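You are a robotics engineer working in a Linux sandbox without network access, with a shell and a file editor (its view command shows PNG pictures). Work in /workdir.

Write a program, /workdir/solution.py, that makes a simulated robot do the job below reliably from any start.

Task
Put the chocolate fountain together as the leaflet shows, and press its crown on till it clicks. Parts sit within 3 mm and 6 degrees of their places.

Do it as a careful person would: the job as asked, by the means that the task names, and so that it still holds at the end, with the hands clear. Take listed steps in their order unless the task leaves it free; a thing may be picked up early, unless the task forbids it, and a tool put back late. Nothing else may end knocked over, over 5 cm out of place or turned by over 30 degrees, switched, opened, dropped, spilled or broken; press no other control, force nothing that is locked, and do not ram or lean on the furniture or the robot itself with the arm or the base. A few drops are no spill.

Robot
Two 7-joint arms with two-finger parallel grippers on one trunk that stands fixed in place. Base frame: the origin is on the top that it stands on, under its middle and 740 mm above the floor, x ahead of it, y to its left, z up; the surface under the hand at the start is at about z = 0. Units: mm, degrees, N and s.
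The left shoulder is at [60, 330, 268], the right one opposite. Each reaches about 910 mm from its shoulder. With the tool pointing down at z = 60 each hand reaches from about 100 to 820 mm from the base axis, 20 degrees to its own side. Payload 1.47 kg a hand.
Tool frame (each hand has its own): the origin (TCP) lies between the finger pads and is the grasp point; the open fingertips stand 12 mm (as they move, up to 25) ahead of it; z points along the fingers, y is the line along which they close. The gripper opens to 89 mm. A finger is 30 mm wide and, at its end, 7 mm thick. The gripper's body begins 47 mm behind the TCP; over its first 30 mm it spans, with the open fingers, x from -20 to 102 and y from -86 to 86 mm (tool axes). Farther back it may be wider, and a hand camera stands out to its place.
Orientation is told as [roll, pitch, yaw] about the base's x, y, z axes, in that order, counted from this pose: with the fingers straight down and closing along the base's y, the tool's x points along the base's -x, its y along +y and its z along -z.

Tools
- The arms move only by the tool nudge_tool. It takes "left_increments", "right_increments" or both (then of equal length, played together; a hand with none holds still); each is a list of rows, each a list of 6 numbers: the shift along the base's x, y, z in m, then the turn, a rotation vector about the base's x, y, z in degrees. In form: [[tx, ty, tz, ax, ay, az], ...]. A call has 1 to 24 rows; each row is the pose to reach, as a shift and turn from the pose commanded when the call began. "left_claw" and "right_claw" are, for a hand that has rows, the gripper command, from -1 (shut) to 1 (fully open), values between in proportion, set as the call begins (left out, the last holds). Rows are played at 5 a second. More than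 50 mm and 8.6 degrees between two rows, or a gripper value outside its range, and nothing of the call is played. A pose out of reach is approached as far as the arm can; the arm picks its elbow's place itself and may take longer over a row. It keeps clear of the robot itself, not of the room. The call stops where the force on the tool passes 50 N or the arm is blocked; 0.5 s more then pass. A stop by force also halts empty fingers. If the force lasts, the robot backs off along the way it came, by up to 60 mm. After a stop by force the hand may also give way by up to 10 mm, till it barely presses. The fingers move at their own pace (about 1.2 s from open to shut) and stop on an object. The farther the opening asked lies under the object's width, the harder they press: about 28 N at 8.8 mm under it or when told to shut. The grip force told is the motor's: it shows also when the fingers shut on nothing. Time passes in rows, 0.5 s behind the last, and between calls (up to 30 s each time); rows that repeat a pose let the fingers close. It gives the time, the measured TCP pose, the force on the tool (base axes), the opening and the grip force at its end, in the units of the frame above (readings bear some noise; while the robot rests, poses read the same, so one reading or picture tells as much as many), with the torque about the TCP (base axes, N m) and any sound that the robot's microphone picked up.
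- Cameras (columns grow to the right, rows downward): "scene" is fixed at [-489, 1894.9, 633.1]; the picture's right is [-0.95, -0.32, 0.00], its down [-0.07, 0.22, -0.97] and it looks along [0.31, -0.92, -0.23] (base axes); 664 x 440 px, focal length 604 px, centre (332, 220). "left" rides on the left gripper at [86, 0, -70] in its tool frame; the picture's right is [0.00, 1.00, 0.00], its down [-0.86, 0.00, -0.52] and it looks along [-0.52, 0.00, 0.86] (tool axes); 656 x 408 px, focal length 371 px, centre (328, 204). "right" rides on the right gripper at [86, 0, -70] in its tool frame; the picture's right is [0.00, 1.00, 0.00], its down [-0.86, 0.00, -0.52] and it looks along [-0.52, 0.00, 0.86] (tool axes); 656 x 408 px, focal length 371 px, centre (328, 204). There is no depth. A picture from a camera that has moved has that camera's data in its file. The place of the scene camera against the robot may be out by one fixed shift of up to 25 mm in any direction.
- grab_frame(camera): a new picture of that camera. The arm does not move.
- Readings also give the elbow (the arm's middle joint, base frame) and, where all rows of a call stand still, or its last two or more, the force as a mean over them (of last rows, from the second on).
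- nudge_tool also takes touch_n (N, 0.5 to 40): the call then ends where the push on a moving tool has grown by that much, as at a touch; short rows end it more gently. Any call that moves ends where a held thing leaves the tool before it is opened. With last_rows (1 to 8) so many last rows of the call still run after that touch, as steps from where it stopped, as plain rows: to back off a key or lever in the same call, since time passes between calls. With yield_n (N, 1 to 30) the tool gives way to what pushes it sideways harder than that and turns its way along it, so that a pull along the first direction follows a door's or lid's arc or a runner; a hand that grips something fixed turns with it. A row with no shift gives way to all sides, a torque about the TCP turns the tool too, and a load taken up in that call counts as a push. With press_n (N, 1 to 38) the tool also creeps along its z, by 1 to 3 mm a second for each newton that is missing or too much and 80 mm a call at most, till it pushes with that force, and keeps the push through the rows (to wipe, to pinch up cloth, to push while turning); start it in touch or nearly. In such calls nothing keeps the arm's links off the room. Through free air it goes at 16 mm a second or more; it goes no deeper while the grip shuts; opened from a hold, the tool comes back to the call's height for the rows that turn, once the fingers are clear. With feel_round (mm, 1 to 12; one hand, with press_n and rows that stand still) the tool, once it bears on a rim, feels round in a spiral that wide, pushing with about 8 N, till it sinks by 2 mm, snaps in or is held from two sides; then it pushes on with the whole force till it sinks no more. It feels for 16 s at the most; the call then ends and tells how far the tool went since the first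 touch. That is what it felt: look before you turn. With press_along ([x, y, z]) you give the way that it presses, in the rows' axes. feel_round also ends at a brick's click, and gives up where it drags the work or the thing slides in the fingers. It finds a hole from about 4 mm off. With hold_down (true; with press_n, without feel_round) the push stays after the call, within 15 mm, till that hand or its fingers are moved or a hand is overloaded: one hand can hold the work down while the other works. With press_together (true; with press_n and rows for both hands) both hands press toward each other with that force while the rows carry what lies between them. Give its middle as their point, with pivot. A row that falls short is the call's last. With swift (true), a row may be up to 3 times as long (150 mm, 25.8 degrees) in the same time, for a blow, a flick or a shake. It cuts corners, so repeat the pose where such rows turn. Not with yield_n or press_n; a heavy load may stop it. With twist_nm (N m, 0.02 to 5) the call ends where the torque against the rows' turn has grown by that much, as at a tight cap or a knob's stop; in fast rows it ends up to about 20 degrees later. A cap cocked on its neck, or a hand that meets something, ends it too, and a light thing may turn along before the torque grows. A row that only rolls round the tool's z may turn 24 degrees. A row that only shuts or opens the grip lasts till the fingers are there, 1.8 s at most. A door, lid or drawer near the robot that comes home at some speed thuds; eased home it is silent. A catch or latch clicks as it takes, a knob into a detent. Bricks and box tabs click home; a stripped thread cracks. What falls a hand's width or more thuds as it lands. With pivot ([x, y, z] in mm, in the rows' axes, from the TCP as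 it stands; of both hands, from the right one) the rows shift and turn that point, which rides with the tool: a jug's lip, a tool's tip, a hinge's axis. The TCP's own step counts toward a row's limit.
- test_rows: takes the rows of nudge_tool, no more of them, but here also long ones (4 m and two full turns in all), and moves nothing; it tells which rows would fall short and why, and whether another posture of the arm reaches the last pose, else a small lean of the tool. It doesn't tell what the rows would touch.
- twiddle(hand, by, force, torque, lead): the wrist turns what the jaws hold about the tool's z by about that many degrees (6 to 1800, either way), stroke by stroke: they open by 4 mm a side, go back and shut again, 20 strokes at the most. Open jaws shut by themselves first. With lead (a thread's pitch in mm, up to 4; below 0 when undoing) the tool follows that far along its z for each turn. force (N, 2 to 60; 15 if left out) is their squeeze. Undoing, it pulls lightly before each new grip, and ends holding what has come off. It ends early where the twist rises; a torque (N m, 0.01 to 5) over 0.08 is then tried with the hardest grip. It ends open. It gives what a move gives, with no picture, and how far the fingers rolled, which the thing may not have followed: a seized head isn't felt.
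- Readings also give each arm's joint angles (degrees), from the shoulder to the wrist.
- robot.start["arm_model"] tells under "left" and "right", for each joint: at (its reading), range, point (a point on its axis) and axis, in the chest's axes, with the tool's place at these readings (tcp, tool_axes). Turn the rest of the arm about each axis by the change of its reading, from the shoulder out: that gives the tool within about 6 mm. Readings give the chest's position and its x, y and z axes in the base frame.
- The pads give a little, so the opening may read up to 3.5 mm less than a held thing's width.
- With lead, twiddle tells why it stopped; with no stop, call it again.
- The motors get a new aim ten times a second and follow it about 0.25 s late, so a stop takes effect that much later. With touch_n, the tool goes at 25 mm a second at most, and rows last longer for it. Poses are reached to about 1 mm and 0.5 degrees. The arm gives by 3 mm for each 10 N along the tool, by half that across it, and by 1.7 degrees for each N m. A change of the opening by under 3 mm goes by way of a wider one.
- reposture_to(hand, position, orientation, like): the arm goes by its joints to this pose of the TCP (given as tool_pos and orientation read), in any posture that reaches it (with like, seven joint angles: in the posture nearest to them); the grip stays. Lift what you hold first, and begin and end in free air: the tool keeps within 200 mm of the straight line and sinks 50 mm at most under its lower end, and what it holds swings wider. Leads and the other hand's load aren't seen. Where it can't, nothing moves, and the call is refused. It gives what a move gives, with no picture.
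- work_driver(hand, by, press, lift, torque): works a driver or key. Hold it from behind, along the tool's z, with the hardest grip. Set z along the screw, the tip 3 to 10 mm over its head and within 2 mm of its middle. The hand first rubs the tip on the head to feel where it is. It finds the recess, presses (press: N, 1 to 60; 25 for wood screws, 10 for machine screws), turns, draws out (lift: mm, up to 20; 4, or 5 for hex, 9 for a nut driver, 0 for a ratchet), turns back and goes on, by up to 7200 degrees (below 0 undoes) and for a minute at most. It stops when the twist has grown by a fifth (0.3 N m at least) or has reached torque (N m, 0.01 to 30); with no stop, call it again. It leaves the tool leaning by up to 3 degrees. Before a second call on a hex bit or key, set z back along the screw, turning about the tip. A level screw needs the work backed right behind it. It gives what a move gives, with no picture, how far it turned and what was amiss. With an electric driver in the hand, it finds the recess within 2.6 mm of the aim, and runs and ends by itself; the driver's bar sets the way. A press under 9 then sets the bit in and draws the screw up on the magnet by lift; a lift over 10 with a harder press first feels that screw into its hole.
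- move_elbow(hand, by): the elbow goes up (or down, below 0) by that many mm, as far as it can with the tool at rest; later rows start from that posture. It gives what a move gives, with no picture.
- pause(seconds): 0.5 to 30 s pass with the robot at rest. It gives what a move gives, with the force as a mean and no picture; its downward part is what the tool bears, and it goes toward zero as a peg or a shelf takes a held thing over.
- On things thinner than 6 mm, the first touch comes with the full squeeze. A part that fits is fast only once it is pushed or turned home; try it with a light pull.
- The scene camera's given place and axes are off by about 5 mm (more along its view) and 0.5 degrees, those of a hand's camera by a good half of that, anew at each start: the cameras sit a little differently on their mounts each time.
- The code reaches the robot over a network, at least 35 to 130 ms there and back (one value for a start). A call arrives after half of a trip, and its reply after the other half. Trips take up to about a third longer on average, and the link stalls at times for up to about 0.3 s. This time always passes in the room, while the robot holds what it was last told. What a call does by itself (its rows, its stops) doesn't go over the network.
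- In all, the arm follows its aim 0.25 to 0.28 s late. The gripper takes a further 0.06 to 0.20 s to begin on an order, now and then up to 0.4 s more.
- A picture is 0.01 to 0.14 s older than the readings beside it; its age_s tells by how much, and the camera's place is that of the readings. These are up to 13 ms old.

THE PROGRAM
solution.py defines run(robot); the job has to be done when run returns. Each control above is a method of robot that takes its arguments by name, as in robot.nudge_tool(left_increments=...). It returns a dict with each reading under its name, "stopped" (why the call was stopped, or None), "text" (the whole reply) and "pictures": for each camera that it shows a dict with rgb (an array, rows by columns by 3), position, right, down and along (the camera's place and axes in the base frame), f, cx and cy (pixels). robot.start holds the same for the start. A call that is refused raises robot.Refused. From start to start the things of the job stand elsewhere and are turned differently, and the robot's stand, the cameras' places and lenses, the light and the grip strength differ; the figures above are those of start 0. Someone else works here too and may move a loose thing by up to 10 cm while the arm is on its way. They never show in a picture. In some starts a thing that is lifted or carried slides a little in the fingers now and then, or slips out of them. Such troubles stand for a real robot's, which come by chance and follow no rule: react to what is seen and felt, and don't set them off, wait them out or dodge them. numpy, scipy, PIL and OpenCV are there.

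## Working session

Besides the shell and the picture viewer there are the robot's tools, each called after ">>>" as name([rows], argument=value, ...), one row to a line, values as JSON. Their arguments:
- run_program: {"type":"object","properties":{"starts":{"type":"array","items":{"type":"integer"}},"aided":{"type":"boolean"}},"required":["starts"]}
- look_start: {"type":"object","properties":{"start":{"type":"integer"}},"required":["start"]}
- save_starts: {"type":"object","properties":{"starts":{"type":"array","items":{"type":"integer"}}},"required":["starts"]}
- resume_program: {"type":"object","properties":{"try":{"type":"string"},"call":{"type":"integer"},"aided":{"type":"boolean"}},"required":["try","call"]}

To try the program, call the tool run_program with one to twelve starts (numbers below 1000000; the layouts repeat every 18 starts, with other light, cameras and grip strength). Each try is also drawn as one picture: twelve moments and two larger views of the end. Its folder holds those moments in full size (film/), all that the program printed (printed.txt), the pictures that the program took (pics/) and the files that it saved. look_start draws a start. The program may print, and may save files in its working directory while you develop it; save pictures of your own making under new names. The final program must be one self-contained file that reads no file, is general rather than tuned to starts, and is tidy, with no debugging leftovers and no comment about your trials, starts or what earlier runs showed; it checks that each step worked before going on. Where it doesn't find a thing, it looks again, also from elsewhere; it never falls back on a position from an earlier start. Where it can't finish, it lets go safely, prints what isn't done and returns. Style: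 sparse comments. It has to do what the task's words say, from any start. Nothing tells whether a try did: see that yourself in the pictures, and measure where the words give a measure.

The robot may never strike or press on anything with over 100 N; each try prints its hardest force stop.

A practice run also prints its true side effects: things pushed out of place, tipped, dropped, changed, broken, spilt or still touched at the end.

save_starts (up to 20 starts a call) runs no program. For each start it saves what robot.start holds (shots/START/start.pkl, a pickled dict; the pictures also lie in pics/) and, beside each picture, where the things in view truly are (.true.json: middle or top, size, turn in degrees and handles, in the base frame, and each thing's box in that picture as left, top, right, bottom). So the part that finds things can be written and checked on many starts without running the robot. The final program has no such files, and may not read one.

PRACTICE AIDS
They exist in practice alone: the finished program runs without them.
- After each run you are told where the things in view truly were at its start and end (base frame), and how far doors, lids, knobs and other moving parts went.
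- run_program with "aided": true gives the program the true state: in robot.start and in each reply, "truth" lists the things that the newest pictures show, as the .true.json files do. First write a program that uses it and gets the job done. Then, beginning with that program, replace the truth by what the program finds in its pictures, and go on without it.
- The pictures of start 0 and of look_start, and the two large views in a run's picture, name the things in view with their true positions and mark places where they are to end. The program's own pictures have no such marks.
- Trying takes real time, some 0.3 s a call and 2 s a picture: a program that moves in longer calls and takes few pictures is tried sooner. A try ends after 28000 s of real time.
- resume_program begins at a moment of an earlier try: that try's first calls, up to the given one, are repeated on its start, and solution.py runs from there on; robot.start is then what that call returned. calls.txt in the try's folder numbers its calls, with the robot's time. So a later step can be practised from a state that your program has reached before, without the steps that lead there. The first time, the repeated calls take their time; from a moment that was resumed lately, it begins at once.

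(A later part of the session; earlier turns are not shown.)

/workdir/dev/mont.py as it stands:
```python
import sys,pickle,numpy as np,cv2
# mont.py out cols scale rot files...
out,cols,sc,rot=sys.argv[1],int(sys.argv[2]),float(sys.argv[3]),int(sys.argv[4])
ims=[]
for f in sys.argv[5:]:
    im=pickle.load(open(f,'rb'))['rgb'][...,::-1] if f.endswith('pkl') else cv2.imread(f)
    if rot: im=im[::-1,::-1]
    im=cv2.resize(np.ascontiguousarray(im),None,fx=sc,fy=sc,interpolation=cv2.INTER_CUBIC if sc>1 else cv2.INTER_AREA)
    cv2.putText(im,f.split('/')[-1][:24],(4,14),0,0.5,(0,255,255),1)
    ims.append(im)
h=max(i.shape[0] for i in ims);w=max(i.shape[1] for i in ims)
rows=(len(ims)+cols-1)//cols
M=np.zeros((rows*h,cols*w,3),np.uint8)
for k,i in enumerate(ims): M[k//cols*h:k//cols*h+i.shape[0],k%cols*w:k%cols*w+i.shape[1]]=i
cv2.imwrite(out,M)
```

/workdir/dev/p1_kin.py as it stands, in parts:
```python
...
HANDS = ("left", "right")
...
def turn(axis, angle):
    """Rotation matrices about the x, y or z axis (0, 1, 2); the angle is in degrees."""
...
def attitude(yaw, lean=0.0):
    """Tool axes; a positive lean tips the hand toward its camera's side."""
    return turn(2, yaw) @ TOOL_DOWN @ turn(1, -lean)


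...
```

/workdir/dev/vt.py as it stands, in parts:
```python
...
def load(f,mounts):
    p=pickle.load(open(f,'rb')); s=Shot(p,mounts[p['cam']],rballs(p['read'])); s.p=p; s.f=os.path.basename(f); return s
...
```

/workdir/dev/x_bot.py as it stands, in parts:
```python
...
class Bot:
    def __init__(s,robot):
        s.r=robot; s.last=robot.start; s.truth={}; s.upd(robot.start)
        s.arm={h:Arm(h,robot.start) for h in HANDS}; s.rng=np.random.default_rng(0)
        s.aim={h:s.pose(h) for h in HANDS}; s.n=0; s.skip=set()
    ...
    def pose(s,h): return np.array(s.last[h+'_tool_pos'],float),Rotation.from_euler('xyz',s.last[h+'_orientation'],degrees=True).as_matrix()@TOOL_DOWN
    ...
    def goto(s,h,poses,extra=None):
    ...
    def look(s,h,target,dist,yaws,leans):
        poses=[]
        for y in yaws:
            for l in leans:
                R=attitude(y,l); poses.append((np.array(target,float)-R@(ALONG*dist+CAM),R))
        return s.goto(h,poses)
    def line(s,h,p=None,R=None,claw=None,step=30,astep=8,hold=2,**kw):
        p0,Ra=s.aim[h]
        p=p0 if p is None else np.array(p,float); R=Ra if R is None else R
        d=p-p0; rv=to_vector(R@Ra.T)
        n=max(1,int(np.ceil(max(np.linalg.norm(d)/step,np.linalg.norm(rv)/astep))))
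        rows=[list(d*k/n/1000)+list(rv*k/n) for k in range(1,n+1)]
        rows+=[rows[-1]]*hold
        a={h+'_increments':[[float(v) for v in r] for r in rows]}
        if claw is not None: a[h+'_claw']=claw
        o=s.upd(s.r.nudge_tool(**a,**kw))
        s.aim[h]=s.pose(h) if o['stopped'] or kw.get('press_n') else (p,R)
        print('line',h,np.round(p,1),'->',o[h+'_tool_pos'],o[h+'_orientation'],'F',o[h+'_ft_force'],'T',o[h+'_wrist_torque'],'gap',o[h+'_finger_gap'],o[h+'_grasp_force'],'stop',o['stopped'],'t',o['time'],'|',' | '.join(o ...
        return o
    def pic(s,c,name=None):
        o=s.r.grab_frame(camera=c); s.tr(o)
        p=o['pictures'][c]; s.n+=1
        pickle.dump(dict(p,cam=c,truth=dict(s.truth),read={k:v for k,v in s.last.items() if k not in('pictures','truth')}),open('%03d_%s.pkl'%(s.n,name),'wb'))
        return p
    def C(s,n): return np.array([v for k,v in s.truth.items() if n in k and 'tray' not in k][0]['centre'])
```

>>> run_program(starts=[2], aided=true)

```text
start 2: the program ran to its end; ended at 83 s after 61 calls; force stops 0; side effects: cf auger is still touched; picture: runs/007_start2/film.png
truly, at the start (base frame, mm): fountain base middle [237.0, 11.0, 45.0], turned 8.0 degrees; fountain basin middle [354.0, 283.0, 23.0], turned 100.0 degrees; auger middle [237.0, 182.0, 81.0], turned 100.0 degrees; fountain column middle [178.0, 408.0, 73.0], turned 45.0 degrees; large tier middle [403.0, -220.0, 23.0], turned 90.0 degrees; medium tier middle [277.0, -317.0, 23.0], turned 90.0 degrees; small tier middle [265.0, -195.0, 23.0], turned 90.0 degrees; fountain crown middle [379.0, -345.0, 18.0], turned 49.0 degrees; fountain leaflet middle [611.0, 40.0, 133.0], turned -88.0 degrees; tier tray middle [345.0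, -265.0, 6.0], turned -90.0 degrees; basin tray middle [316.0, 271.0, 12.0], turned -80.0 degrees; orange t-shirt middle [618.0, -403.0, 36.0]
truly, at the end (base frame, mm): fountain base middle [237.0, 11.0, 45.0], turned 8.0 degrees; fountain basin middle [237.0, 11.0, 75.0], turned 102.0 degrees; auger middle [238.0, 40.0, 133.0], turned -160.0 degrees; fountain column middle [178.0, 408.0, 73.0], turned 45.0 degrees; large tier middle [403.0, -220.0, 23.0], turned 90.0 degrees; medium tier middle [277.0, -317.0, 23.0], turned 90.0 degrees; small tier middle [265.0, -195.0, 23.0], turned 90.0 degrees; fountain crown middle [379.0, -345.0, 18.0], turned 49.0 degrees; basin tray middle [315.0, 271.0, 12.0], turned -80.0 degrees; fountain leaflet middle [611.0, 40.0, 133.0], turned -88.0 degrees; tier tray middle [345.0, -265.0, 6.0], turned -90.0 degrees
5] err [ 0.3  0.2 -0. ] q [-1. 54. 65. 92.  7. 72. 88.] dq 0.4 moved 50.0 dt 2.9 gaps [137. 218. 101.  89.  85. 196.] None
repost right [300.5 165.   98.8] err [-0.1  0.2 -0.1] q [  3.  57.  67.  97. -25.  64.  88.] dq 3.6 moved 31.0 dt 1.3 gaps [ 83. 221. 117.  21.  36. 202.] None
repost right [294.  11. 179.] err [ 0.2  0.1 -0.2] q [-24.  27.  76. 116.  -2.  76.  56.] dq 2.3 moved 30.0 dt 2.3 gaps [149. 170. 153.  70.  90. 192.] None
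line left [237.  11. 300.] -> [236.8, 37.4, 299.5] [-0.1, 0.2, 150.0] F [0.9, 0.0, -1.3] T [-0.01, 0.02, -0.01] gap 10.3 27.5 stop None t 67.8 | 
line left [237.  11. 255.] -> [237.2, 38.5, 254.9] [-0.1, 0.2, 150.0] F [0.7, -0.7, -0.2] T [-0.01, 0.04, 0.0] gap 10.3 27.8 stop None t 69.4 | 
   TRUTH base [237.0, 11.0, 45.0] 8.0 0 [0.0, 90.0]
   TRUTH auger [238.0, 38.0, 174.0] 100.0 0 [101.0, 247.0]
line left [237.  11. 220.] -> [237.6, 38.7, 232.8] [-0.1, 0.6, 149.9] F [-0.1, -0.1, 0.7] T [0.02, -0.01, -0.04] gap 10.3 28.0 stop stopped in row 4 (left hand): the force on the tool changed by as much as was asked (hand on the other arm); the commanded pose now lies on the row's line, as far along as the tool got t 71.4 | stopped in row 4 (left hand): the force on the tool changed by as much as was asked (hand on the other arm); the commanded pose now lies on the row's line, as far along as the tool got
   TRUTH base [237.0, 11.0, 45.0] 8.0 0 [0.0, 90.0]
   TRUTH auger [239.0, 38.0, 151.0] 100.0 1 [78.0, 225.0]
line left [237.6  38.7 232.8] -> [235.1, 36.4, 231.0] [-0.7, 1.4, 174.0] F [-6.7, -3.8, 2.6] T [0.24, -0.84, -0.51] gap 10.3 28.1 stop None t 74.2 | 
   TRUTH base [237.0, 11.0, 45.0] 8.0 0 [0.0, 90.0]
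   TRUTH auger [238.0, 37.0, 150.0] 124.0 2 [76.0, 223.0]
line left [235.1  36.4 231. ] -> [237.2, 39.0, 219.9] [0.1, -0.1, -160.1] F [-0.1, -0.4, 0.1] T [0.0, 0.02, 0.02] gap 10.3 28.2 stop None t 77.0 | 
   TRUTH base [237.0, 11.0, 45.0] 8.0 0 [0.0, 90.0]
   TRUTH auger [238.0, 39.0, 139.0] 150.0 0 [66.0, 212.0]
line left [237.2  39.  219.9] -> [237.5, 38.3, 214.5] [0.1, 0.2, -135.0] F [-0.8, -0.2, 3.8] T [-0.02, 0.01, -0.02] gap 10.3 27.7 stop None t 79.9 | 
   TRUTH base [237.0, 11.0, 45.0] 8.0 0 [0.0, 90.0]
   TRUTH auger [238.0, 39.0, 133.0] 175.0 0 [60.0, 206.0]
line left [237.5  38.3 214.5] -> [237.5, 38.9, 214.4] [0.0, 0.0, -110.1] F [-0.8, 0.3, 5.4] T [0.04, 0.08, -0.02] gap 10.3 27.8 stop None t 82.7 | 
   TRUTH base [237.0, 11.0, 45.0] 8.0 0 [0.0, 90.0]
   TRUTH auger [238.0, 40.0, 133.0] -160.0 0 [60.0, 206.0]
```

```bash
cd /workdir; cut -c1-330 runs/007_start2/printed.txt; R=runs/007_start2; ls $R/*.pkl; python dev/mont.py pics/a.png 3 0.95 1 $R/*held.pkl $R/*above.pkl $R/*under.pkl $R/*peg.pkl $R/*obs.pkl $R/*done.pkl
```

```text
repost left [330. 330. 330.] err [ 0.6 -0.6 -0.1] q [  13.  -42.   -9.  135.   -6.   86. -128.] dq 0.9 moved 31.0 dt 2.5 gaps [149. 807. 247.  78. 189. 179.] None
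repost right [406.5  11.  179.5] err [-0.2 -0.3 -0.3] q [ 67.  41. -48.  82.  41. 108.  16.] dq 2.4 moved 155.0 dt 4.1 gaps [149. 221.  43. 125. 163. 149.] None
   TRUTH base [237.0, 11.0, 45.0] 8.0 0 [0.0, 90.0]
repost right [ 330. -300.  330.] err [-0.2 -0.6  0.3] q [  6. -41.   0. 135.   0.  86. -24.] dq 0.2 moved 81.0 dt 2.8 gaps [149. 137. 236. 178. 185. 180.] None
repost left [354. 283. 110.] err [-0.2 -0.1  0.2] q [-50. -43.  61. 157.  46.  57. -56.] dq 3.0 moved 72.0 dt 3.1 gaps [ 98. 699. 124.  57.  79.  69.] None
   TRUTH basin [354.0, 283.0, 23.0] 100.0 0 [4.0, 41.0]
repost left [354. 283. 110.] err [-0.1 -0.3  0.3] q [-50. -43.  61. 157.  46.  57. -56.] dq 3.0 moved 3.0 dt 0.8 gaps [ 98. 699. 124.  57.  79.  69.] None
   TRUTH basin [354.0, 283.0, 23.0] 100.0 0 [4.0, 41.0]
line left [354. 283.  70.] -> [353.2, 282.9, 70.6] [0.0, 0.0, 150.1] F [-0.3, -0.3, 0.3] T [0.03, 0.01, 0.01] gap 48.9 0.1 stop None t 15.2 | 
line left [354.  283.   33.5] -> [354.3, 283.1, 33.5] [0.0, 0.0, 150.1] F [-0.6, -0.2, -0.2] T [0.0, 0.0, 0.01] gap 48.9 0.1 stop None t 16.9 | 
   TRUTH basin [354.0, 283.0, 23.0] 100.0 0 [4.0, 41.0]
line left [354.  283.   33.5] -> [354.4, 283.2, 33.5] [0.0, 0.0, 150.1] F [0.2, 0.0, 0.3] T [0.06, -0.03, 0.02] gap 26.5 28.2 stop None t 19.5 | 
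   TRUTH basin [354.0, 283.0, 23.0] 100.0 0 [4.0, 41.0]
line left [354. 283. 220.] -> [353.7, 282.1, 220.9] [0.0, 0.0, 150.1] F [-1.2, 0.7, -2.0] T [0.04, -0.01, 0.04] gap 26.5 28.2 stop None t 22.4 | 
   TRUTH basin [353.0, 282.0, 210.0] 100.0 0 [191.0, 228.0]
line left [237.  11. 220.] -> [236.1, 10.6, 220.1] [0.0, 0.0, 150.1] F [0.5, 0.5, -2.3] T [-0.02, -0.03, 0.0] gap 26.5 27.8 stop None t 25.4 | 
line left [237.  11. 140.] -> [237.0, 11.8, 140.0] [0.0, 0.0, 150.1] F [-0.2, -0.4, -1.9] T [0.0, -0.02, 0.03] gap 26.5 28.0 stop None t 27.3 | 
   TRUTH base [237.0, 11.0, 45.0] 8.0 0 [0.0, 90.0]
   TRUTH basin [237.0, 12.0, 129.0] 100.0 0 [110.0, 147.0]
line left [237.  11. 140.] -> [237.0, 11.8, 140.0] [0.0, 0.0, 150.1] F [-0.7, -0.1, -1.3] T [0.01, 0.02, -0.01] gap 26.5 28.0 stop None t 28.8 | 
line left [237.  11. 125.] -> [237.1, 11.5, 125.4] [0.0, 0.0, 150.1] F [0.7, -0.1, -2.1] T [-0.03, -0.02, 0.01] gap 26.5 27.9 stop None t 30.2 | 
line left [237.  11.  78.] -> [237.5, 10.4, 85.6] [0.0, 0.0, 150.1] F [-0.9, 1.0, -2.8] T [0.01, 0.0, 0.01] gap 26.5 28.3 stop stopped in row 6 (left hand): the force on the tool changed by as much as was asked; the commanded pose now lies on the row's line, as far along as the tool got t 32.8 | stopped in row 6 (left hand): the
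   TRUTH base [237.0, 11.0, 45.0] 8.0 0 [0.0, 90.0]
   TRUTH basin [237.0, 11.0, 75.0] 100.0 0 [56.0, 93.0]
line left [237.5  10.4  85.6] -> [236.7, 11.1, 85.3] [-0.1, 0.4, 149.3] F [1.5, 1.0, -2.2] T [0.02, 0.0, 0.02] gap 25.9 28.2 stop stopped in row 4 (left hand): it sank and bears again, or is held from two sides; the commanded pose is now the measured one t 40.0 | stopped in row 4 (left hand): it sank and bears again, or is held 
   TRUTH base [237.0, 11.0, 45.0] 8.0 0 [0.0, 90.0]
   TRUTH basin [236.0, 11.0, 75.0] 102.0 0 [56.0, 93.0]
line left [236.7  11.1  85.3] -> [236.7, 11.0, 85.3] [-0.1, 0.4, 149.3] F [-0.3, -0.2, -0.5] T [0.05, -0.05, -0.02] gap 48.8 0.1 stop None t 42.5 | 
line left [237.  11. 260.] -> [235.7, 11.8, 259.9] [-0.1, 0.4, 149.3] F [0.0, 0.5, 0.0] T [0.02, -0.02, -0.02] gap 53.5 0.0 stop None t 44.7 | 
   TRUTH base [237.0, 11.0, 45.0] 8.0 0 [0.0, 90.0]
   TRUTH basin [237.0, 11.0, 75.0] 102.0 0 [56.0, 93.0]
repost left [237. 182. 215.] err [ 0.3  0.1 -0. ] q [  3. -59.  29. 158.  25.  79. -16.] dq 1.0 moved 29.0 dt 1.4 gaps [149. 714. 274.  45. 179. 112.] None
   TRUTH auger [237.0, 182.0, 81.0] 100.0 0 [8.0, 154.0]
repost left [237. 182. 215.] err [ 0.2 -0.3  0.1] q [  3. -59.  29. 158.  25.  79. -16.] dq 0.8 moved 1.0 dt 0.9 gaps [149. 714. 274.  45. 179. 112.] None
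   TRUTH auger [237.0, 182.0, 81.0] 100.0 0 [8.0, 154.0]
line left [237. 182. 162.] -> [236.6, 181.8, 162.0] [-0.1, 0.1, 150.0] F [-0.7, 0.3, 0.3] T [-0.01, 0.01, 0.01] gap 53.5 0.1 stop None t 49.0 | 
   TRUTH auger [237.0, 182.0, 81.0] 100.0 0 [8.0, 154.0]
line left [237. 182. 162.] -> [236.6, 181.7, 162.3] [-0.1, 0.2, 150.0] F [0.4, -0.1, 0.4] T [-0.01, 0.02, -0.02] gap 10.3 27.8 stop None t 51.8 | 
   TRUTH auger [237.0, 181.0, 81.0] 99.0 0 [8.0, 154.0]
line left [237. 182. 200.] -> [236.9, 182.2, 199.9] [-0.1, 0.1, 150.0] F [-0.5, 0.4, -0.1] T [-0.02, -0.02, -0.01] gap 10.3 27.8 stop None t 54.2 | 
line left [237. 182. 300.] -> [236.5, 182.4, 300.5] [-0.1, 0.1, 150.0] F [1.0, 0.0, -0.5] T [0.0, -0.02, -0.02] gap 10.3 28.4 stop None t 56.4 | 
   TRUTH auger [237.0, 182.0, 219.0] 99.0 0 [146.0, 292.0]
repost right [256.  171.1 184.1] err [-0.7  0.2  0.3] q [ 29.  31.  19. 103.  58.  81.  48.] dq 1.8 moved 72.0 dt 3.0 gaps [107. 221. 110.  54.  85. 186.] None
repost right [307.4 165.2 185.5] err [ 0.3  0.2 -0. ] q [-1. 54. 65. 92.  7. 72. 88.] dq 0.4 moved 50.0 dt 2.9 gaps [137. 218. 101.  89.  85. 196.] None
repost right [300.5 165.   98.8] err [-0.1  0.2 -0.1] q [  3.  57.  67.  97. -25.  64.  88.] dq 3.6 moved 31.0 dt 1.3 gaps [ 83. 221. 117.  21.  36. 202.] None
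repost right [294.  11. 179.] err [ 0.2  0.1 -0.2] q [-24.  27.  76. 116.  -2.  76.  56.] dq 2.3 moved 30.0 dt 2.3 gaps [149. 170. 153.  70.  90. 192.] None
line left [237.  11. 300.] -> [236.8, 37.4, 299.5] [-0.1, 0.2, 150.0] F [0.9, 0.0, -1.3] T [-0.01, 0.02, -0.01] gap 10.3 27.5 stop None t 67.8 | 
line left [237.  11. 255.] -> [237.2, 38.5, 254.9] [-0.1, 0.2, 150.0] F [0.7, -0.7, -0.2] T [-0.01, 0.04, 0.0] gap 10.3 27.8 stop None t 69.4 | 
   TRUTH base [237.0, 11.0, 45.0] 8.0 0 [0.0, 90.0]
   TRUTH auger [238.0, 38.0, 174.0] 100.0 0 [101.0, 247.0]
line left [237.  11. 220.] -> [237.6, 38.7, 232.8] [-0.1, 0.6, 149.9] F [-0.1, -0.1, 0.7] T [0.02, -0.01, -0.04] gap 10.3 28.0 stop stopped in row 4 (left hand): the force on the tool changed by as much as was asked (hand on the other arm); the commanded pose now lies on the row's line, as far along as the tool got t 71.4 | stop
   TRUTH base [237.0, 11.0, 45.0] 8.0 0 [0.0, 90.0]
   TRUTH auger [239.0, 38.0, 151.0] 100.0 1 [78.0, 225.0]
line left [237.6  38.7 232.8] -> [235.1, 36.4, 231.0] [-0.7, 1.4, 174.0] F [-6.7, -3.8, 2.6] T [0.24, -0.84, -0.51] gap 10.3 28.1 stop None t 74.2 | 
   TRUTH base [237.0, 11.0, 45.0] 8.0 0 [0.0, 90.0]
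   TRUTH auger [238.0, 37.0, 150.0] 124.0 2 [76.0, 223.0]
line left [235.1  36.4 231. ] -> [237.2, 39.0, 219.9] [0.1, -0.1, -160.1] F [-0.1, -0.4, 0.1] T [0.0, 0.02, 0.02] gap 10.3 28.2 stop None t 77.0 | 
   TRUTH base [237.0, 11.0, 45.0] 8.0 0 [0.0, 90.0]
   TRUTH auger [238.0, 39.0, 139.0] 150.0 0 [66.0, 212.0]
line left [237.2  39.  219.9] -> [237.5, 38.3, 214.5] [0.1, 0.2, -135.0] F [-0.8, -0.2, 3.8] T [-0.02, 0.01, -0.02] gap 10.3 27.7 stop None t 79.9 | 
   TRUTH base [237.0, 11.0, 45.0] 8.0 0 [0.0, 90.0]
   TRUTH auger [238.0, 39.0, 133.0] 175.0 0 [60.0, 206.0]
line left [237.5  38.3 214.5] -> [237.5, 38.9, 214.4] [0.0, 0.0, -110.1] F [-0.8, 0.3, 5.4] T [0.04, 0.08, -0.02] gap 10.3 27.8 stop None t 82.7 | 
   TRUTH base [237.0, 11.0, 45.0] 8.0 0 [0.0, 90.0]
   TRUTH auger [238.0, 40.0, 133.0] -160.0 0 [60.0, 206.0]
runs/007_start2/001_s.pkl
runs/007_start2/002_base.pkl
runs/007_start2/003_basin.pkl
runs/007_start2/004_basin.pkl
runs/007_start2/005_pre.pkl
runs/007_start2/006_held.pkl
runs/007_start2/007_lift.pkl
runs/007_start2/008_above.pkl
runs/007_start2/009_s.pkl
runs/007_start2/010_touch.pkl
runs/007_start2/011_felt.pkl
runs/007_start2/012_done.pkl
runs/007_start2/013_auger.pkl
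runs/007_start2/014_auger.pkl
runs/007_start2/015_pre.pkl
runs/007_start2/016_held.pkl
runs/007_start2/017_lift.pkl
runs/007_start2/018_under.pkl
runs/007_start2/019_peg.pkl
runs/007_start2/020_obs.pkl
runs/007_start2/021_above.pkl
runs/007_start2/022_above.pkl
runs/007_start2/023_touch.pkl
runs/007_start2/024_turn.pkl
runs/007_start2/025_turn.pkl
runs/007_start2/026_turn.pkl
runs/007_start2/027_turn.pkl
```

View /workdir/pics/a.png

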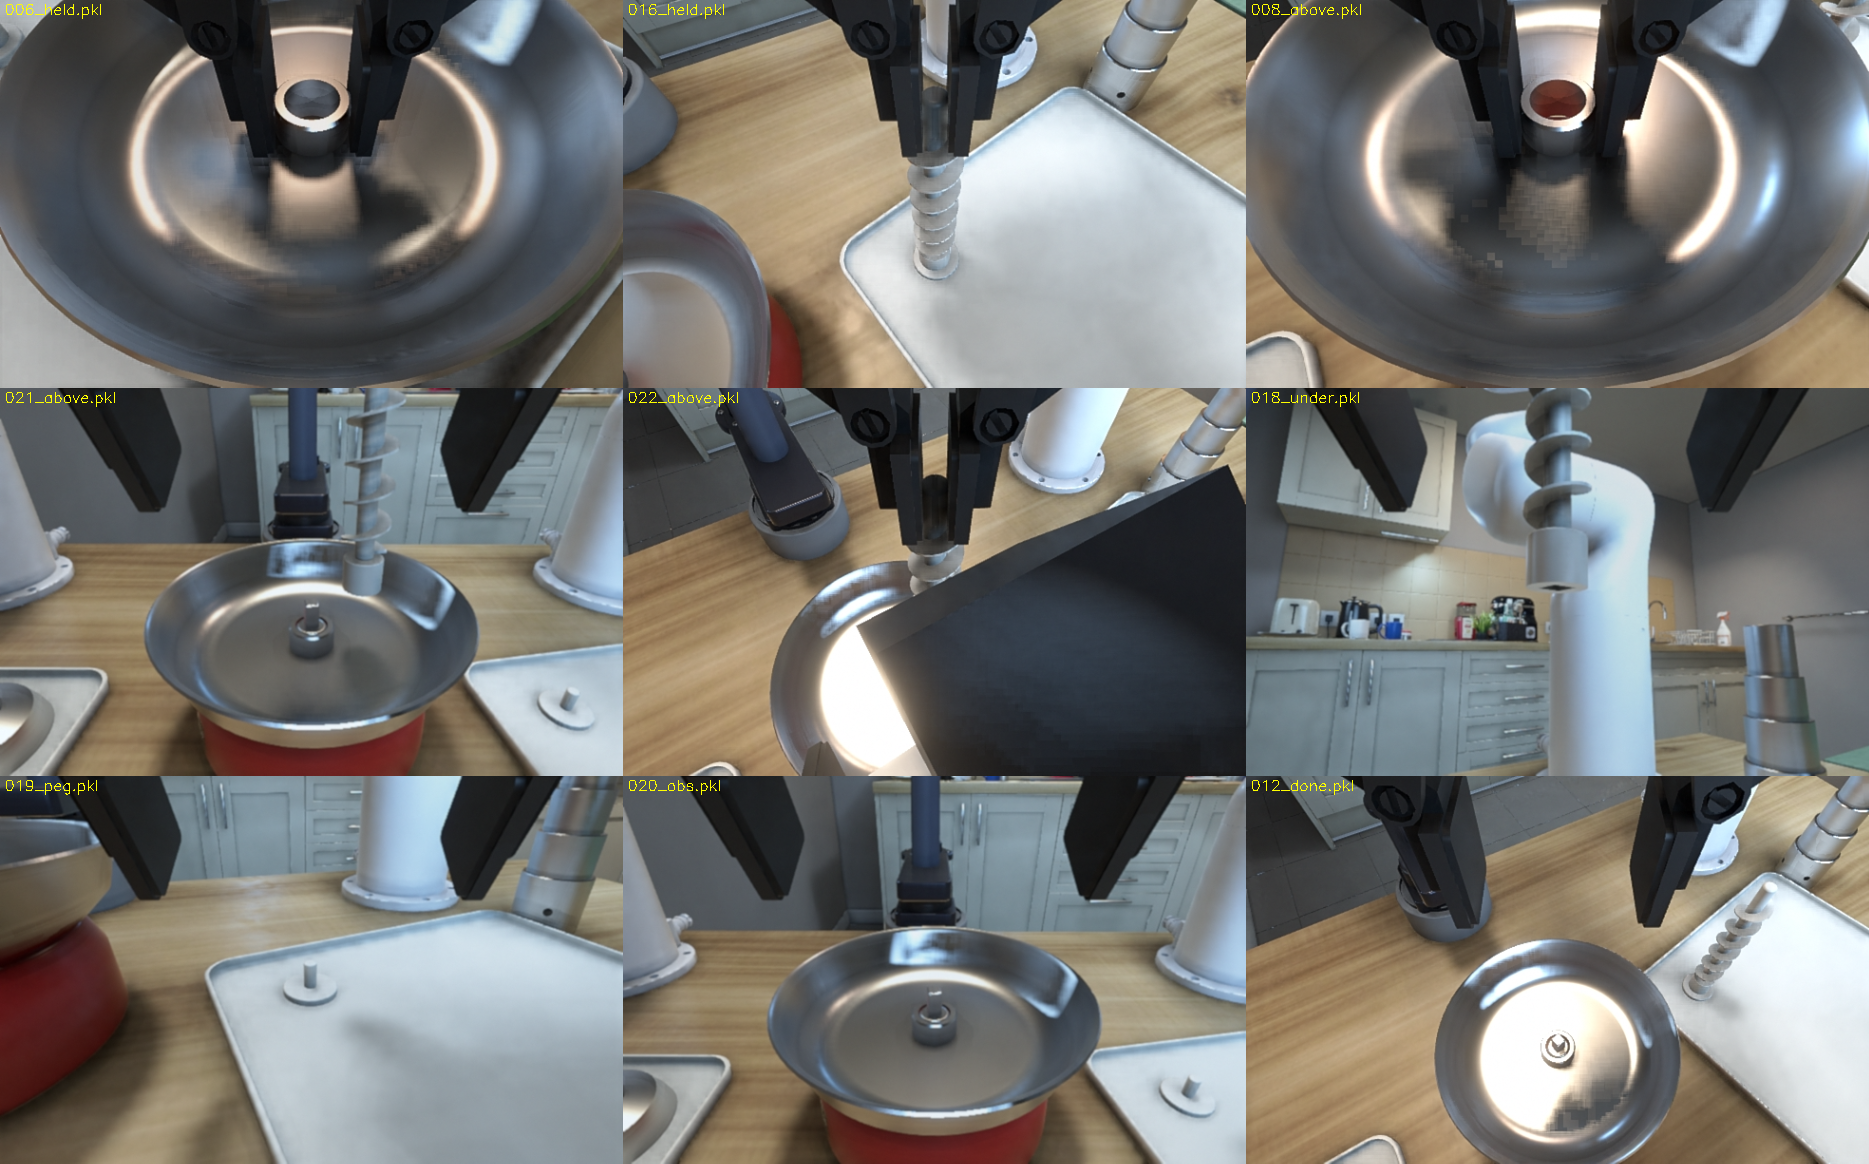

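```bash
cd /workdir; cut -c1-120 runs/007_start2/calls.txt | sed -n 30,48p; python - <<'EOF'
import pickle
d=pickle.load(open('shots/2/start.pkl','rb'));print(d['arm_model'], d.keys())
EOF
python dev/crop.py 2>&1 | tail -1; cat dev/crop.py
```

```text
30 46.1 s reposture_to
31 46.2 s grab_frame
32 47.0 s reposture_to
33 47.0 s grab_frame
34 49.0 s nudge_tool
35 49.1 s grab_frame
36 51.8 s nudge_tool
37 51.9 s grab_frame
38 54.2 s nudge_tool
39 56.4 s nudge_tool
40 56.4 s grab_frame
41 59.4 s reposture_to
42 59.5 s grab_frame
43 62.3 s reposture_to
44 63.6 s reposture_to
45 63.7 s grab_frame
46 65.9 s reposture_to
47 66.1 s grab_frame
48 67.8 s nudge_tool
{'left': {'at': [40.2, -10.67, -0.54, 113.82, -0.13, 76.86, -140.27], 'range': [[-175.0, 175.0], [-116.0, 118.0], [-175.0, 175.0], [-3.0, 181.0], [-175.0, 175.0], [-95.0, 178.0], [-175.0, 175.0]], 'point': [[60.0, 330.0, 0.0], [60.0, 330.0, 0.0], [18.6, 365.0, 288.0], [58.3, 332.1, 297.7], [328.6, 107.9, 295.2], [328.6, 107.9, 295.2], [387.0, 59.4, 198.2]], 'axis': [[0.0, 0.0, -1.0], [0.6455, 0.7638, 0.0], [0.1414, -0.1195, -0.9827], [0.6384, 0.7697, -0.0017], [-0.7492, 0.622, 0.2275], [0.6388, 0.7694, 0.0004], [-0.0002, -0.0004, 1.0]], 'slides': [False, False, False, False, False, False, False], 'tcp': [387.1, 59.4, 48.4], 'tool_axes': [[-1.0, -0.0004, -0.0002], [-0.0004, 1.0, 0.0004], [0.0002, 0.0004, -1.0]]}, 'right': {'at': [91.54, -33.96, -56.06, 111.5, -27.6, 89.21, -138.99], 'range': [[-175.0, 175.0], [-116.0, 118.0], [-175.0, 175.0], [-3.0, 181.0], [-175.0, 175.0], [-95.0, 178.0], [-175.0, 175.0]], 'point': [[60.0, -330.0, 0.0], [60.0, -330.0, 0.0], [64.4, -493.6, 243.1], [107.3, -468.1, 259.4], [390.0, -269.9, 323.4], [390.0, -269.9, 323.4], [447.3, -220.0, 226.3]], 'axis': [[0.0, 0.0, 1.0], [-0.9996, -0.0269,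 0.0], [0.015, -0.5584, 0.8294], [-0.5767, 0.6728, 0.4634], [0.7545, 0.6562, -0.0139], [-0.6562, 0.7546, 0.0003], [-0.0002, 0.0001, -1.0]], 'slides': [False, False, False, False, False, False, False], 'tcp': [447.3, -220.0, 76.6], 'tool_axes': [[-1.0, -0.0001, 0.0002], [-0.0001, 1.0, 0.0001], [-0.0002, 0.0001, -1.0]]}} dict_keys(['stopped', 'text', 'time', 'left_tool_pos', 'left_orientation', 'left_ft_force', 'left_wrist_torque', 'left_finger_gap', 'left_grasp_force', 'left_joint angles', 'left_elbow', 'right_tool_pos', 'right_orientation', 'right_ft_force', 'right_wrist_torque', 'right_finger_gap', 'right_grasp_force', 'right_joint angles', 'right_elbow', 'chest position', 'chest axes', 'pictures', 'arm_model'])
IndexError: list index out of range
import sys,pickle,numpy as np,cv2
# crop.py out cols half scale files
out,cols,half,sc=sys.argv[1],int(sys.argv[2]),int(sys.argv[3]),float(sys.argv[4])
ims=[]
for f in sys.argv[5:]:
    im=pickle.load(open(f,'rb'))['rgb'][::-1,::-1,::-1]
    im=im[204-half:204+half,328-half:328+half]
    im=cv2.resize(np.ascontiguousarray(im),None,fx=sc,fy=sc,interpolation=cv2.INTER_CUBIC)
    cv2.putText(im,f.split('/')[-1][:24],(4,14),0,0.5,(0,255,255),1)
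    ims.append(im)
while len(ims)%cols: ims.append(ims[0]*0)
cv2.imwrite(out,np.vstack([np.hstack(ims[i:i+cols]) for i in range(0,len(ims),cols)]))
```

```bash
cd /workdir; python - <<'EOF'
s=open('dev/x_bot.py').read()
s=s.replace("s.r=robot; s.last=robot.start;","s.r=robot; robot.start.setdefault('arm_model',{h:dict(point=[[60,y,0]],range=[[-175,175],[-116,118],[-175,175],[-3,181],[-175,175],[-95,178],[-175,175]]) for h,y in zip(HANDS,(330,-330))}); s.last=robot.start if 'left_tool_pos' in robot.start else robot.pause(seconds=.5);")
s=s.replace("""' | '.join(o['text'].split('chest axes')[1].split('\\n')[1:]))""","""' | '.join(l for l in o['text'].split('chest axes')[1].split('\\n')[1:] if not l.startswith('stopped')))""")
open('dev/x_bot.py','w').write(s)
EOF
cat > dev/e2.py <<'EOF'

def T(b,n): 
    t=[v for k,v in b.truth.items() if n in k and 'tray' not in k][0]; return t
def show(b,*ns):
    for n in ns:
        t=T(b,n); print('   TRUTH',n,t['centre'],t['yaw'],t['tilt'],t['foot_top_z'])
def run(robot):
    b=Bot(robot); b.pic('scene','s'); b.pic('left','s')
    al=range(0,360,15); h='left'
    b.skip={'auger'}
    c=b.C('base')
    b.look('right',c+[0,0,60],300,[230,245,260,275,290],[45,55]); b.pic('right','obs')
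    b.line(h,[c[0],c[1],300]); b.line(h,[c[0],c[1],255],hold=3); b.pic('right','above'); b.pic(h,'above'); show(b,'base','auger')
    b.line(h,R=turn(2,35)@b.aim[h][1]); b.pic('right','above');show(b,'base','auger')
    b.line(h,[c[0],c[1],220],step=10,touch_n=3); b.pic('right','touch'); show(b,'base','auger')
    for k in range(8):
        b.line(h,R=turn(2,-6)@b.aim[h][1],astep=2,press_n=4); b.pic('right','turn'); show(b,'base','auger')
        if b.pose(h)[0][2]<230: break
    b.line(h,claw=0.1,hold=5); b.line(h,[c[0],c[1],300],claw=0.6); b.pic(h,'done'); show(b,'base','auger')
    b.skip=set()
    for k in range(2):
        b.pic('scene','s')
        c=b.C('column'); b.goto(h,[(np.array([c[0],c[1],215.]),attitude(y)) for y in range(90,270,15)]); b.pic(h,'column'); show(b,'column')
    c=b.C('column'); z=T(b,'column')['foot_top_z'][0]
    b.line(h,[c[0],c[1],z+140],step=15,hold=3); b.pic(h,'pre'); show(b,'column')
    b.line(h,claw=-1,hold=6); b.pic(h,'held'); show(b,'column')
    b.line(h,[c[0],c[1],400],hold=4); b.pic(h,'lift'); show(b,'column')
    b.skip={'fountain column'}
    c=b.C('base')
    b.goto(h,[(np.array([c[0],c[1],400.]),attitude(y)) for y in range(130,200,15)])
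    b.line(h,[c[0],c[1],370],hold=3); b.pic('right','above'); b.pic(h,'above'); show(b,'base','auger','column')
    b.line(h,[c[0],c[1],190],step=15,touch_n=4); b.pic('right','touch'); b.pic(h,'touch'); show(b,'base','auger','column')
    b.line(h,hold=3,press_n=8); b.pic('right','touch'); show(b,'base','auger','column')
    b.line(h,claw=0.6,hold=5); b.line(h,[c[0],c[1],300]); b.pic(h,'done'); show(b,'base','auger','column')
EOF
cat dev/p1_kin.py dev/p2_plan.py dev/x_bot.py dev/e2.py > solution.py
```

```text
(no output)
```

>>> resume_program(try="007_start2", call=39, aided=true)

```text
start 2: the program ran to its end; ended at 106 s after 50 calls; force stops 0; side effects: none; picture: runs/008_start2/film.png
truly, at the start (base frame, mm): fountain base middle [237.0, 11.0, 45.0], turned 8.0 degrees; fountain basin middle [354.0, 283.0, 23.0], turned 100.0 degrees; auger middle [237.0, 182.0, 81.0], turned 100.0 degrees; fountain column middle [178.0, 408.0, 73.0], turned 45.0 degrees; large tier middle [403.0, -220.0, 23.0], turned 90.0 degrees; medium tier middle [277.0, -317.0, 23.0], turned 90.0 degrees; small tier middle [265.0, -195.0, 23.0], turned 90.0 degrees; fountain crown middle [379.0, -345.0, 18.0], turned 49.0 degrees; fountain leaflet middle [611.0, 40.0, 133.0], turned -88.0 degrees; tier tray middle [345.0, -265.0, 6.0], turned -90.0 degrees; basin tray middle [316.0, 271.0, 12.0], turned -80.0 degrees; orange t-shirt middle [618.0, -403.0, 36.0]
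truly, at the end (base frame, mm): fountain base middle [237.0, 11.0, 45.0], turned 8.0 degrees; fountain basin middle [238.0, 11.0, 75.0], turned 104.0 degrees; auger middle [237.0, 11.0, 147.0], turned 101.0 degrees; fountain column middle [237.0, 11.0, 133.0], turned -20.0 degrees; large tier middle [403.0, -220.0, 23.0], turned 90.0 degrees; medium tier middle [277.0, -317.0, 23.0], turned 90.0 degrees; small tier middle [265.0, -195.0, 23.0], turned 90.0 degrees; fountain crown middle [379.0, -345.0, 18.0], turned 49.0 degrees; tier tray middle [345.0, -265.0, 6.0], turned -90.0 degrees; basin tray middle [315.0, 271.0, 12.0], turned -80.0 degrees; orange t-shirt middle [618.0, -403.0, 36.0]; fountain leaflet middle [611.0, 40.0, 133.0], turned -88.0 degrees
5  0.3] q [-40. -78.   4. 167.   4.  91. -24.] dq 1.3 moved 1.0 dt 1.0 gaps [149. 686. 319.  54.  82.  47.] None
   TRUTH column [178.0, 408.0, 73.0] 45.0 0 [0.0, 146.0]
line left [178. 408. 140.] -> [178.2, 407.7, 139.7] [0.1, -0.2, -165.1] F [-0.2, -0.4, 0.6] T [0.01, -0.01, 0.01] gap 71.3 0.1 stop None t 81.7 | 
   TRUTH column [178.0, 408.0, 73.0] 45.0 0 [0.0, 146.0]
line left [178. 408. 140.] -> [178.2, 407.7, 139.7] [0.1, -0.1, -165.1] F [-0.1, -0.2, 0.4] T [0.02, 0.01, 0.0] gap 33.7 27.8 stop None t 84.6 | 
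   TRUTH column [178.0, 408.0, 73.0] 45.0 0 [0.0, 146.0]
line left [178. 408. 400.] -> [177.0, 408.1, 399.8] [0.1, -0.1, -165.1] F [0.3, -0.4, -1.5] T [0.02, 0.0, 0.0] gap 33.7 28.1 stop None t 87.8 | 
   TRUTH column [177.0, 408.0, 333.0] 45.0 0 [260.0, 406.0]
repost left [237.  11. 400.] err [ 1.1  0.6 -0.1] q [  4. -30.  40. 108.  19.  95.  -8.] dq 0.4 moved 43.0 dt 2.4 gaps [149. 524. 363. 157. 161. 168.] None
line left [237.  11. 370.] -> [236.8, 10.6, 369.8] [0.0, -0.1, 129.9] F [0.0, 0.4, -1.9] T [0.03, 0.03, 0.01] gap 33.7 28.1 stop None t 92.4 | 
   TRUTH base [237.0, 11.0, 45.0] 8.0 0 [0.0, 90.0]
   TRUTH auger [237.0, 11.0, 147.0] 101.0 0 [74.0, 220.0]
   TRUTH column [237.0, 10.0, 303.0] -20.0 0 [230.0, 376.0]
line left [237.  11. 190.] -> [237.0, 10.3, 199.7] [0.0, 0.0, 129.9] F [-0.2, 0.5, 0.5] T [-0.01, 0.0, 0.0] gap 33.7 27.8 stop stopped in row 12 (left hand): the force on the tool changed by as much as was asked; the commanded pose now lies on the row's line, as far along as the tool got t 100.3 | 
   TRUTH base [237.0, 11.0, 45.0] 8.0 0 [0.0, 90.0]
   TRUTH auger [237.0, 11.0, 147.0] 101.0 0 [74.0, 220.0]
   TRUTH column [237.0, 10.0, 133.0] -20.0 0 [60.0, 206.0]
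line left [237.   10.3 199.7] -> [237.2, 10.0, 199.7] [0.0, 0.1, 129.9] F [-0.8, 0.9, 6.3] T [0.05, 0.02, -0.01] gap 33.7 27.7 stop None t 101.8 | 
   TRUTH base [237.0, 11.0, 45.0] 8.0 0 [0.0, 90.0]
   TRUTH auger [237.0, 11.0, 147.0] 101.0 0 [74.0, 220.0]
   TRUTH column [237.0, 10.0, 133.0] -20.0 0 [60.0, 206.0]
line left [237.2  10.  199.7] -> [237.1, 10.2, 199.7] [0.0, 0.1, 129.9] F [0.1, 0.8, -1.3] T [0.01, 0.01, -0.01] gap 71.2 0.0 stop None t 104.6 | 
line left [237.  11. 300.] -> [236.0, 12.3, 296.6] [0.0, 0.1, 129.9] F [-0.1, 0.0, 0.1] T [-0.02, -0.04, -0.01] gap 71.2 0.0 stop None t 106.4 | 
   TRUTH base [237.0, 11.0, 45.0] 8.0 0 [0.0, 90.0]
   TRUTH auger [237.0, 11.0, 147.0] 101.0 0 [74.0, 220.0]
   TRUTH column [237.0, 11.0, 133.0] -20.0 0 [60.0, 206.0]
```

```bash
cd /workdir; R=runs/008_start2; cut -c1-230 $R/printed.txt | head -32;  tail -3 $R/calls.txt; python dev/mont.py pics/a.png 3 0.95 1 $R/*above.pkl $R/*done.pkl $R/*held.pkl $R/*lift.pkl
```

```text
goto failed
line left [237.  11. 300.] -> [237.2, 10.0, 299.6] [0.0, 0.2, 150.0] F [0.2, -0.3, 0.0] T [0.03, -0.01, 0.0] gap 10.2 27.9 stop None t 56.7 | 
line left [237.  11. 255.] -> [237.5, 10.9, 255.2] [0.0, 0.2, 150.0] F [0.1, -1.2, -0.5] T [0.03, -0.03, -0.02] gap 10.2 27.9 stop None t 58.2 | 
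   TRUTH base [237.0, 11.0, 45.0] 8.0 0 [0.0, 90.0]
   TRUTH auger [238.0, 10.0, 174.0] 100.0 0 [101.0, 247.0]
line left [237.  11. 255.] -> [237.0, 11.0, 255.2] [-0.1, 0.1, -174.9] F [0.3, 0.0, -0.4] T [0.01, 0.0, 0.0] gap 10.2 27.7 stop None t 60.4 | 
   TRUTH base [237.0, 11.0, 45.0] 8.0 0 [0.0, 90.0]
   TRUTH auger [238.0, 11.0, 174.0] 135.0 0 [101.0, 247.0]
line left [237.  11. 220.] -> [237.2, 10.6, 242.3] [0.0, 0.2, -174.9] F [0.6, -0.2, 0.7] T [-0.03, -0.02, 0.01] gap 10.2 28.0 stop stopped in row 3 (left hand): the force on the tool changed by as much as was asked; the commanded 
   TRUTH base [237.0, 11.0, 45.0] 8.0 0 [0.0, 90.0]
   TRUTH auger [238.0, 11.0, 161.0] 135.0 0 [88.0, 234.0]
line left [237.2  10.6 242.3] -> [237.4, 11.0, 242.1] [0.2, 0.3, 178.9] F [0.5, 0.9, 2.2] T [-0.04, -0.01, -0.02] gap 10.2 27.8 stop None t 63.7 | 
   TRUTH base [237.0, 11.0, 45.0] 8.0 0 [0.0, 90.0]
   TRUTH auger [238.0, 11.0, 161.0] 129.0 0 [88.0, 234.0]
line left [237.4  11.  242.1] -> [237.6, 11.0, 241.9] [0.0, 0.3, 173.1] F [-0.2, 0.1, 2.9] T [-0.03, 0.04, -0.01] gap 10.2 28.0 stop None t 65.5 | 
   TRUTH base [237.0, 11.0, 45.0] 8.0 0 [0.0, 90.0]
   TRUTH auger [238.0, 11.0, 161.0] 124.0 1 [88.0, 234.0]
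line left [237.6  11.  241.9] -> [237.8, 11.0, 241.6] [0.2, 0.1, 167.1] F [0.0, 0.5, 4.8] T [0.04, 0.01, -0.01] gap 9.9 27.6 stop None t 67.3 | 
   TRUTH base [237.0, 11.0, 45.0] 8.0 0 [0.0, 90.0]
   TRUTH auger [238.0, 11.0, 160.0] 118.0 1 [87.0, 234.0]
line left [237.8  11.  241.6] -> [237.0, 10.8, 241.6] [0.0, 0.3, 161.0] F [0.5, 0.5, 5.2] T [0.07, -0.03, 0.01] gap 9.9 28.2 stop None t 69.0 | 
   TRUTH base [237.0, 11.0, 45.0] 8.0 0 [0.0, 90.0]
   TRUTH auger [238.0, 11.0, 160.0] 112.0 0 [87.0, 233.0]
line left [237.   10.8 241.6] -> [236.7, 10.8, 236.7] [0.0, 0.2, 155.1] F [-0.6, -0.7, -0.4] T [-0.03, -0.02, 0.01] gap 9.9 27.9 stop None t 70.8 | 
   TRUTH base [237.0, 11.0, 45.0] 8.0 0 [0.0, 90.0]
   TRUTH auger [237.0, 11.0, 156.0] 106.0 0 [82.0, 229.0]
line left [236.7  10.8 236.7] -> [237.2, 11.0, 229.0] [0.0, 0.2, 149.0] F [0.1, -0.6, -0.4] T [0.0, 0.02, 0.0] gap 9.9 28.2 stop None t 72.4 | 
   TRUTH base [237.0, 11.0, 45.0] 8.0 0 [0.0, 90.0]
   TRUTH auger [238.0, 11.0, 148.0] 100.0 0 [75.0, 221.0]
line left [237.2  11.  229. ] -> [237.2, 11.0, 228.9] [0.0, 0.2, 149.0] F [-0.8, -0.7, -0.2] T [0.0, -0.01, 0.02] gap 48.9 0.0 stop None t 74.8 | 
line left [237.  11. 300.] -> [236.8, 10.9, 299.1] [0.0, 0.2, 149.0] F [-0.7, 0.4, 0.3] T [0.0, -0.03, 0.04] gap 71.3 0.0 stop None t 76.4 | 
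   TRUTH base [237.0, 11.0, 45.0] 8.0 0 [0.0, 90.0]
87 104.6 s nudge_tool
88 106.4 s nudge_tool
89 106.4 s grab_frame
```

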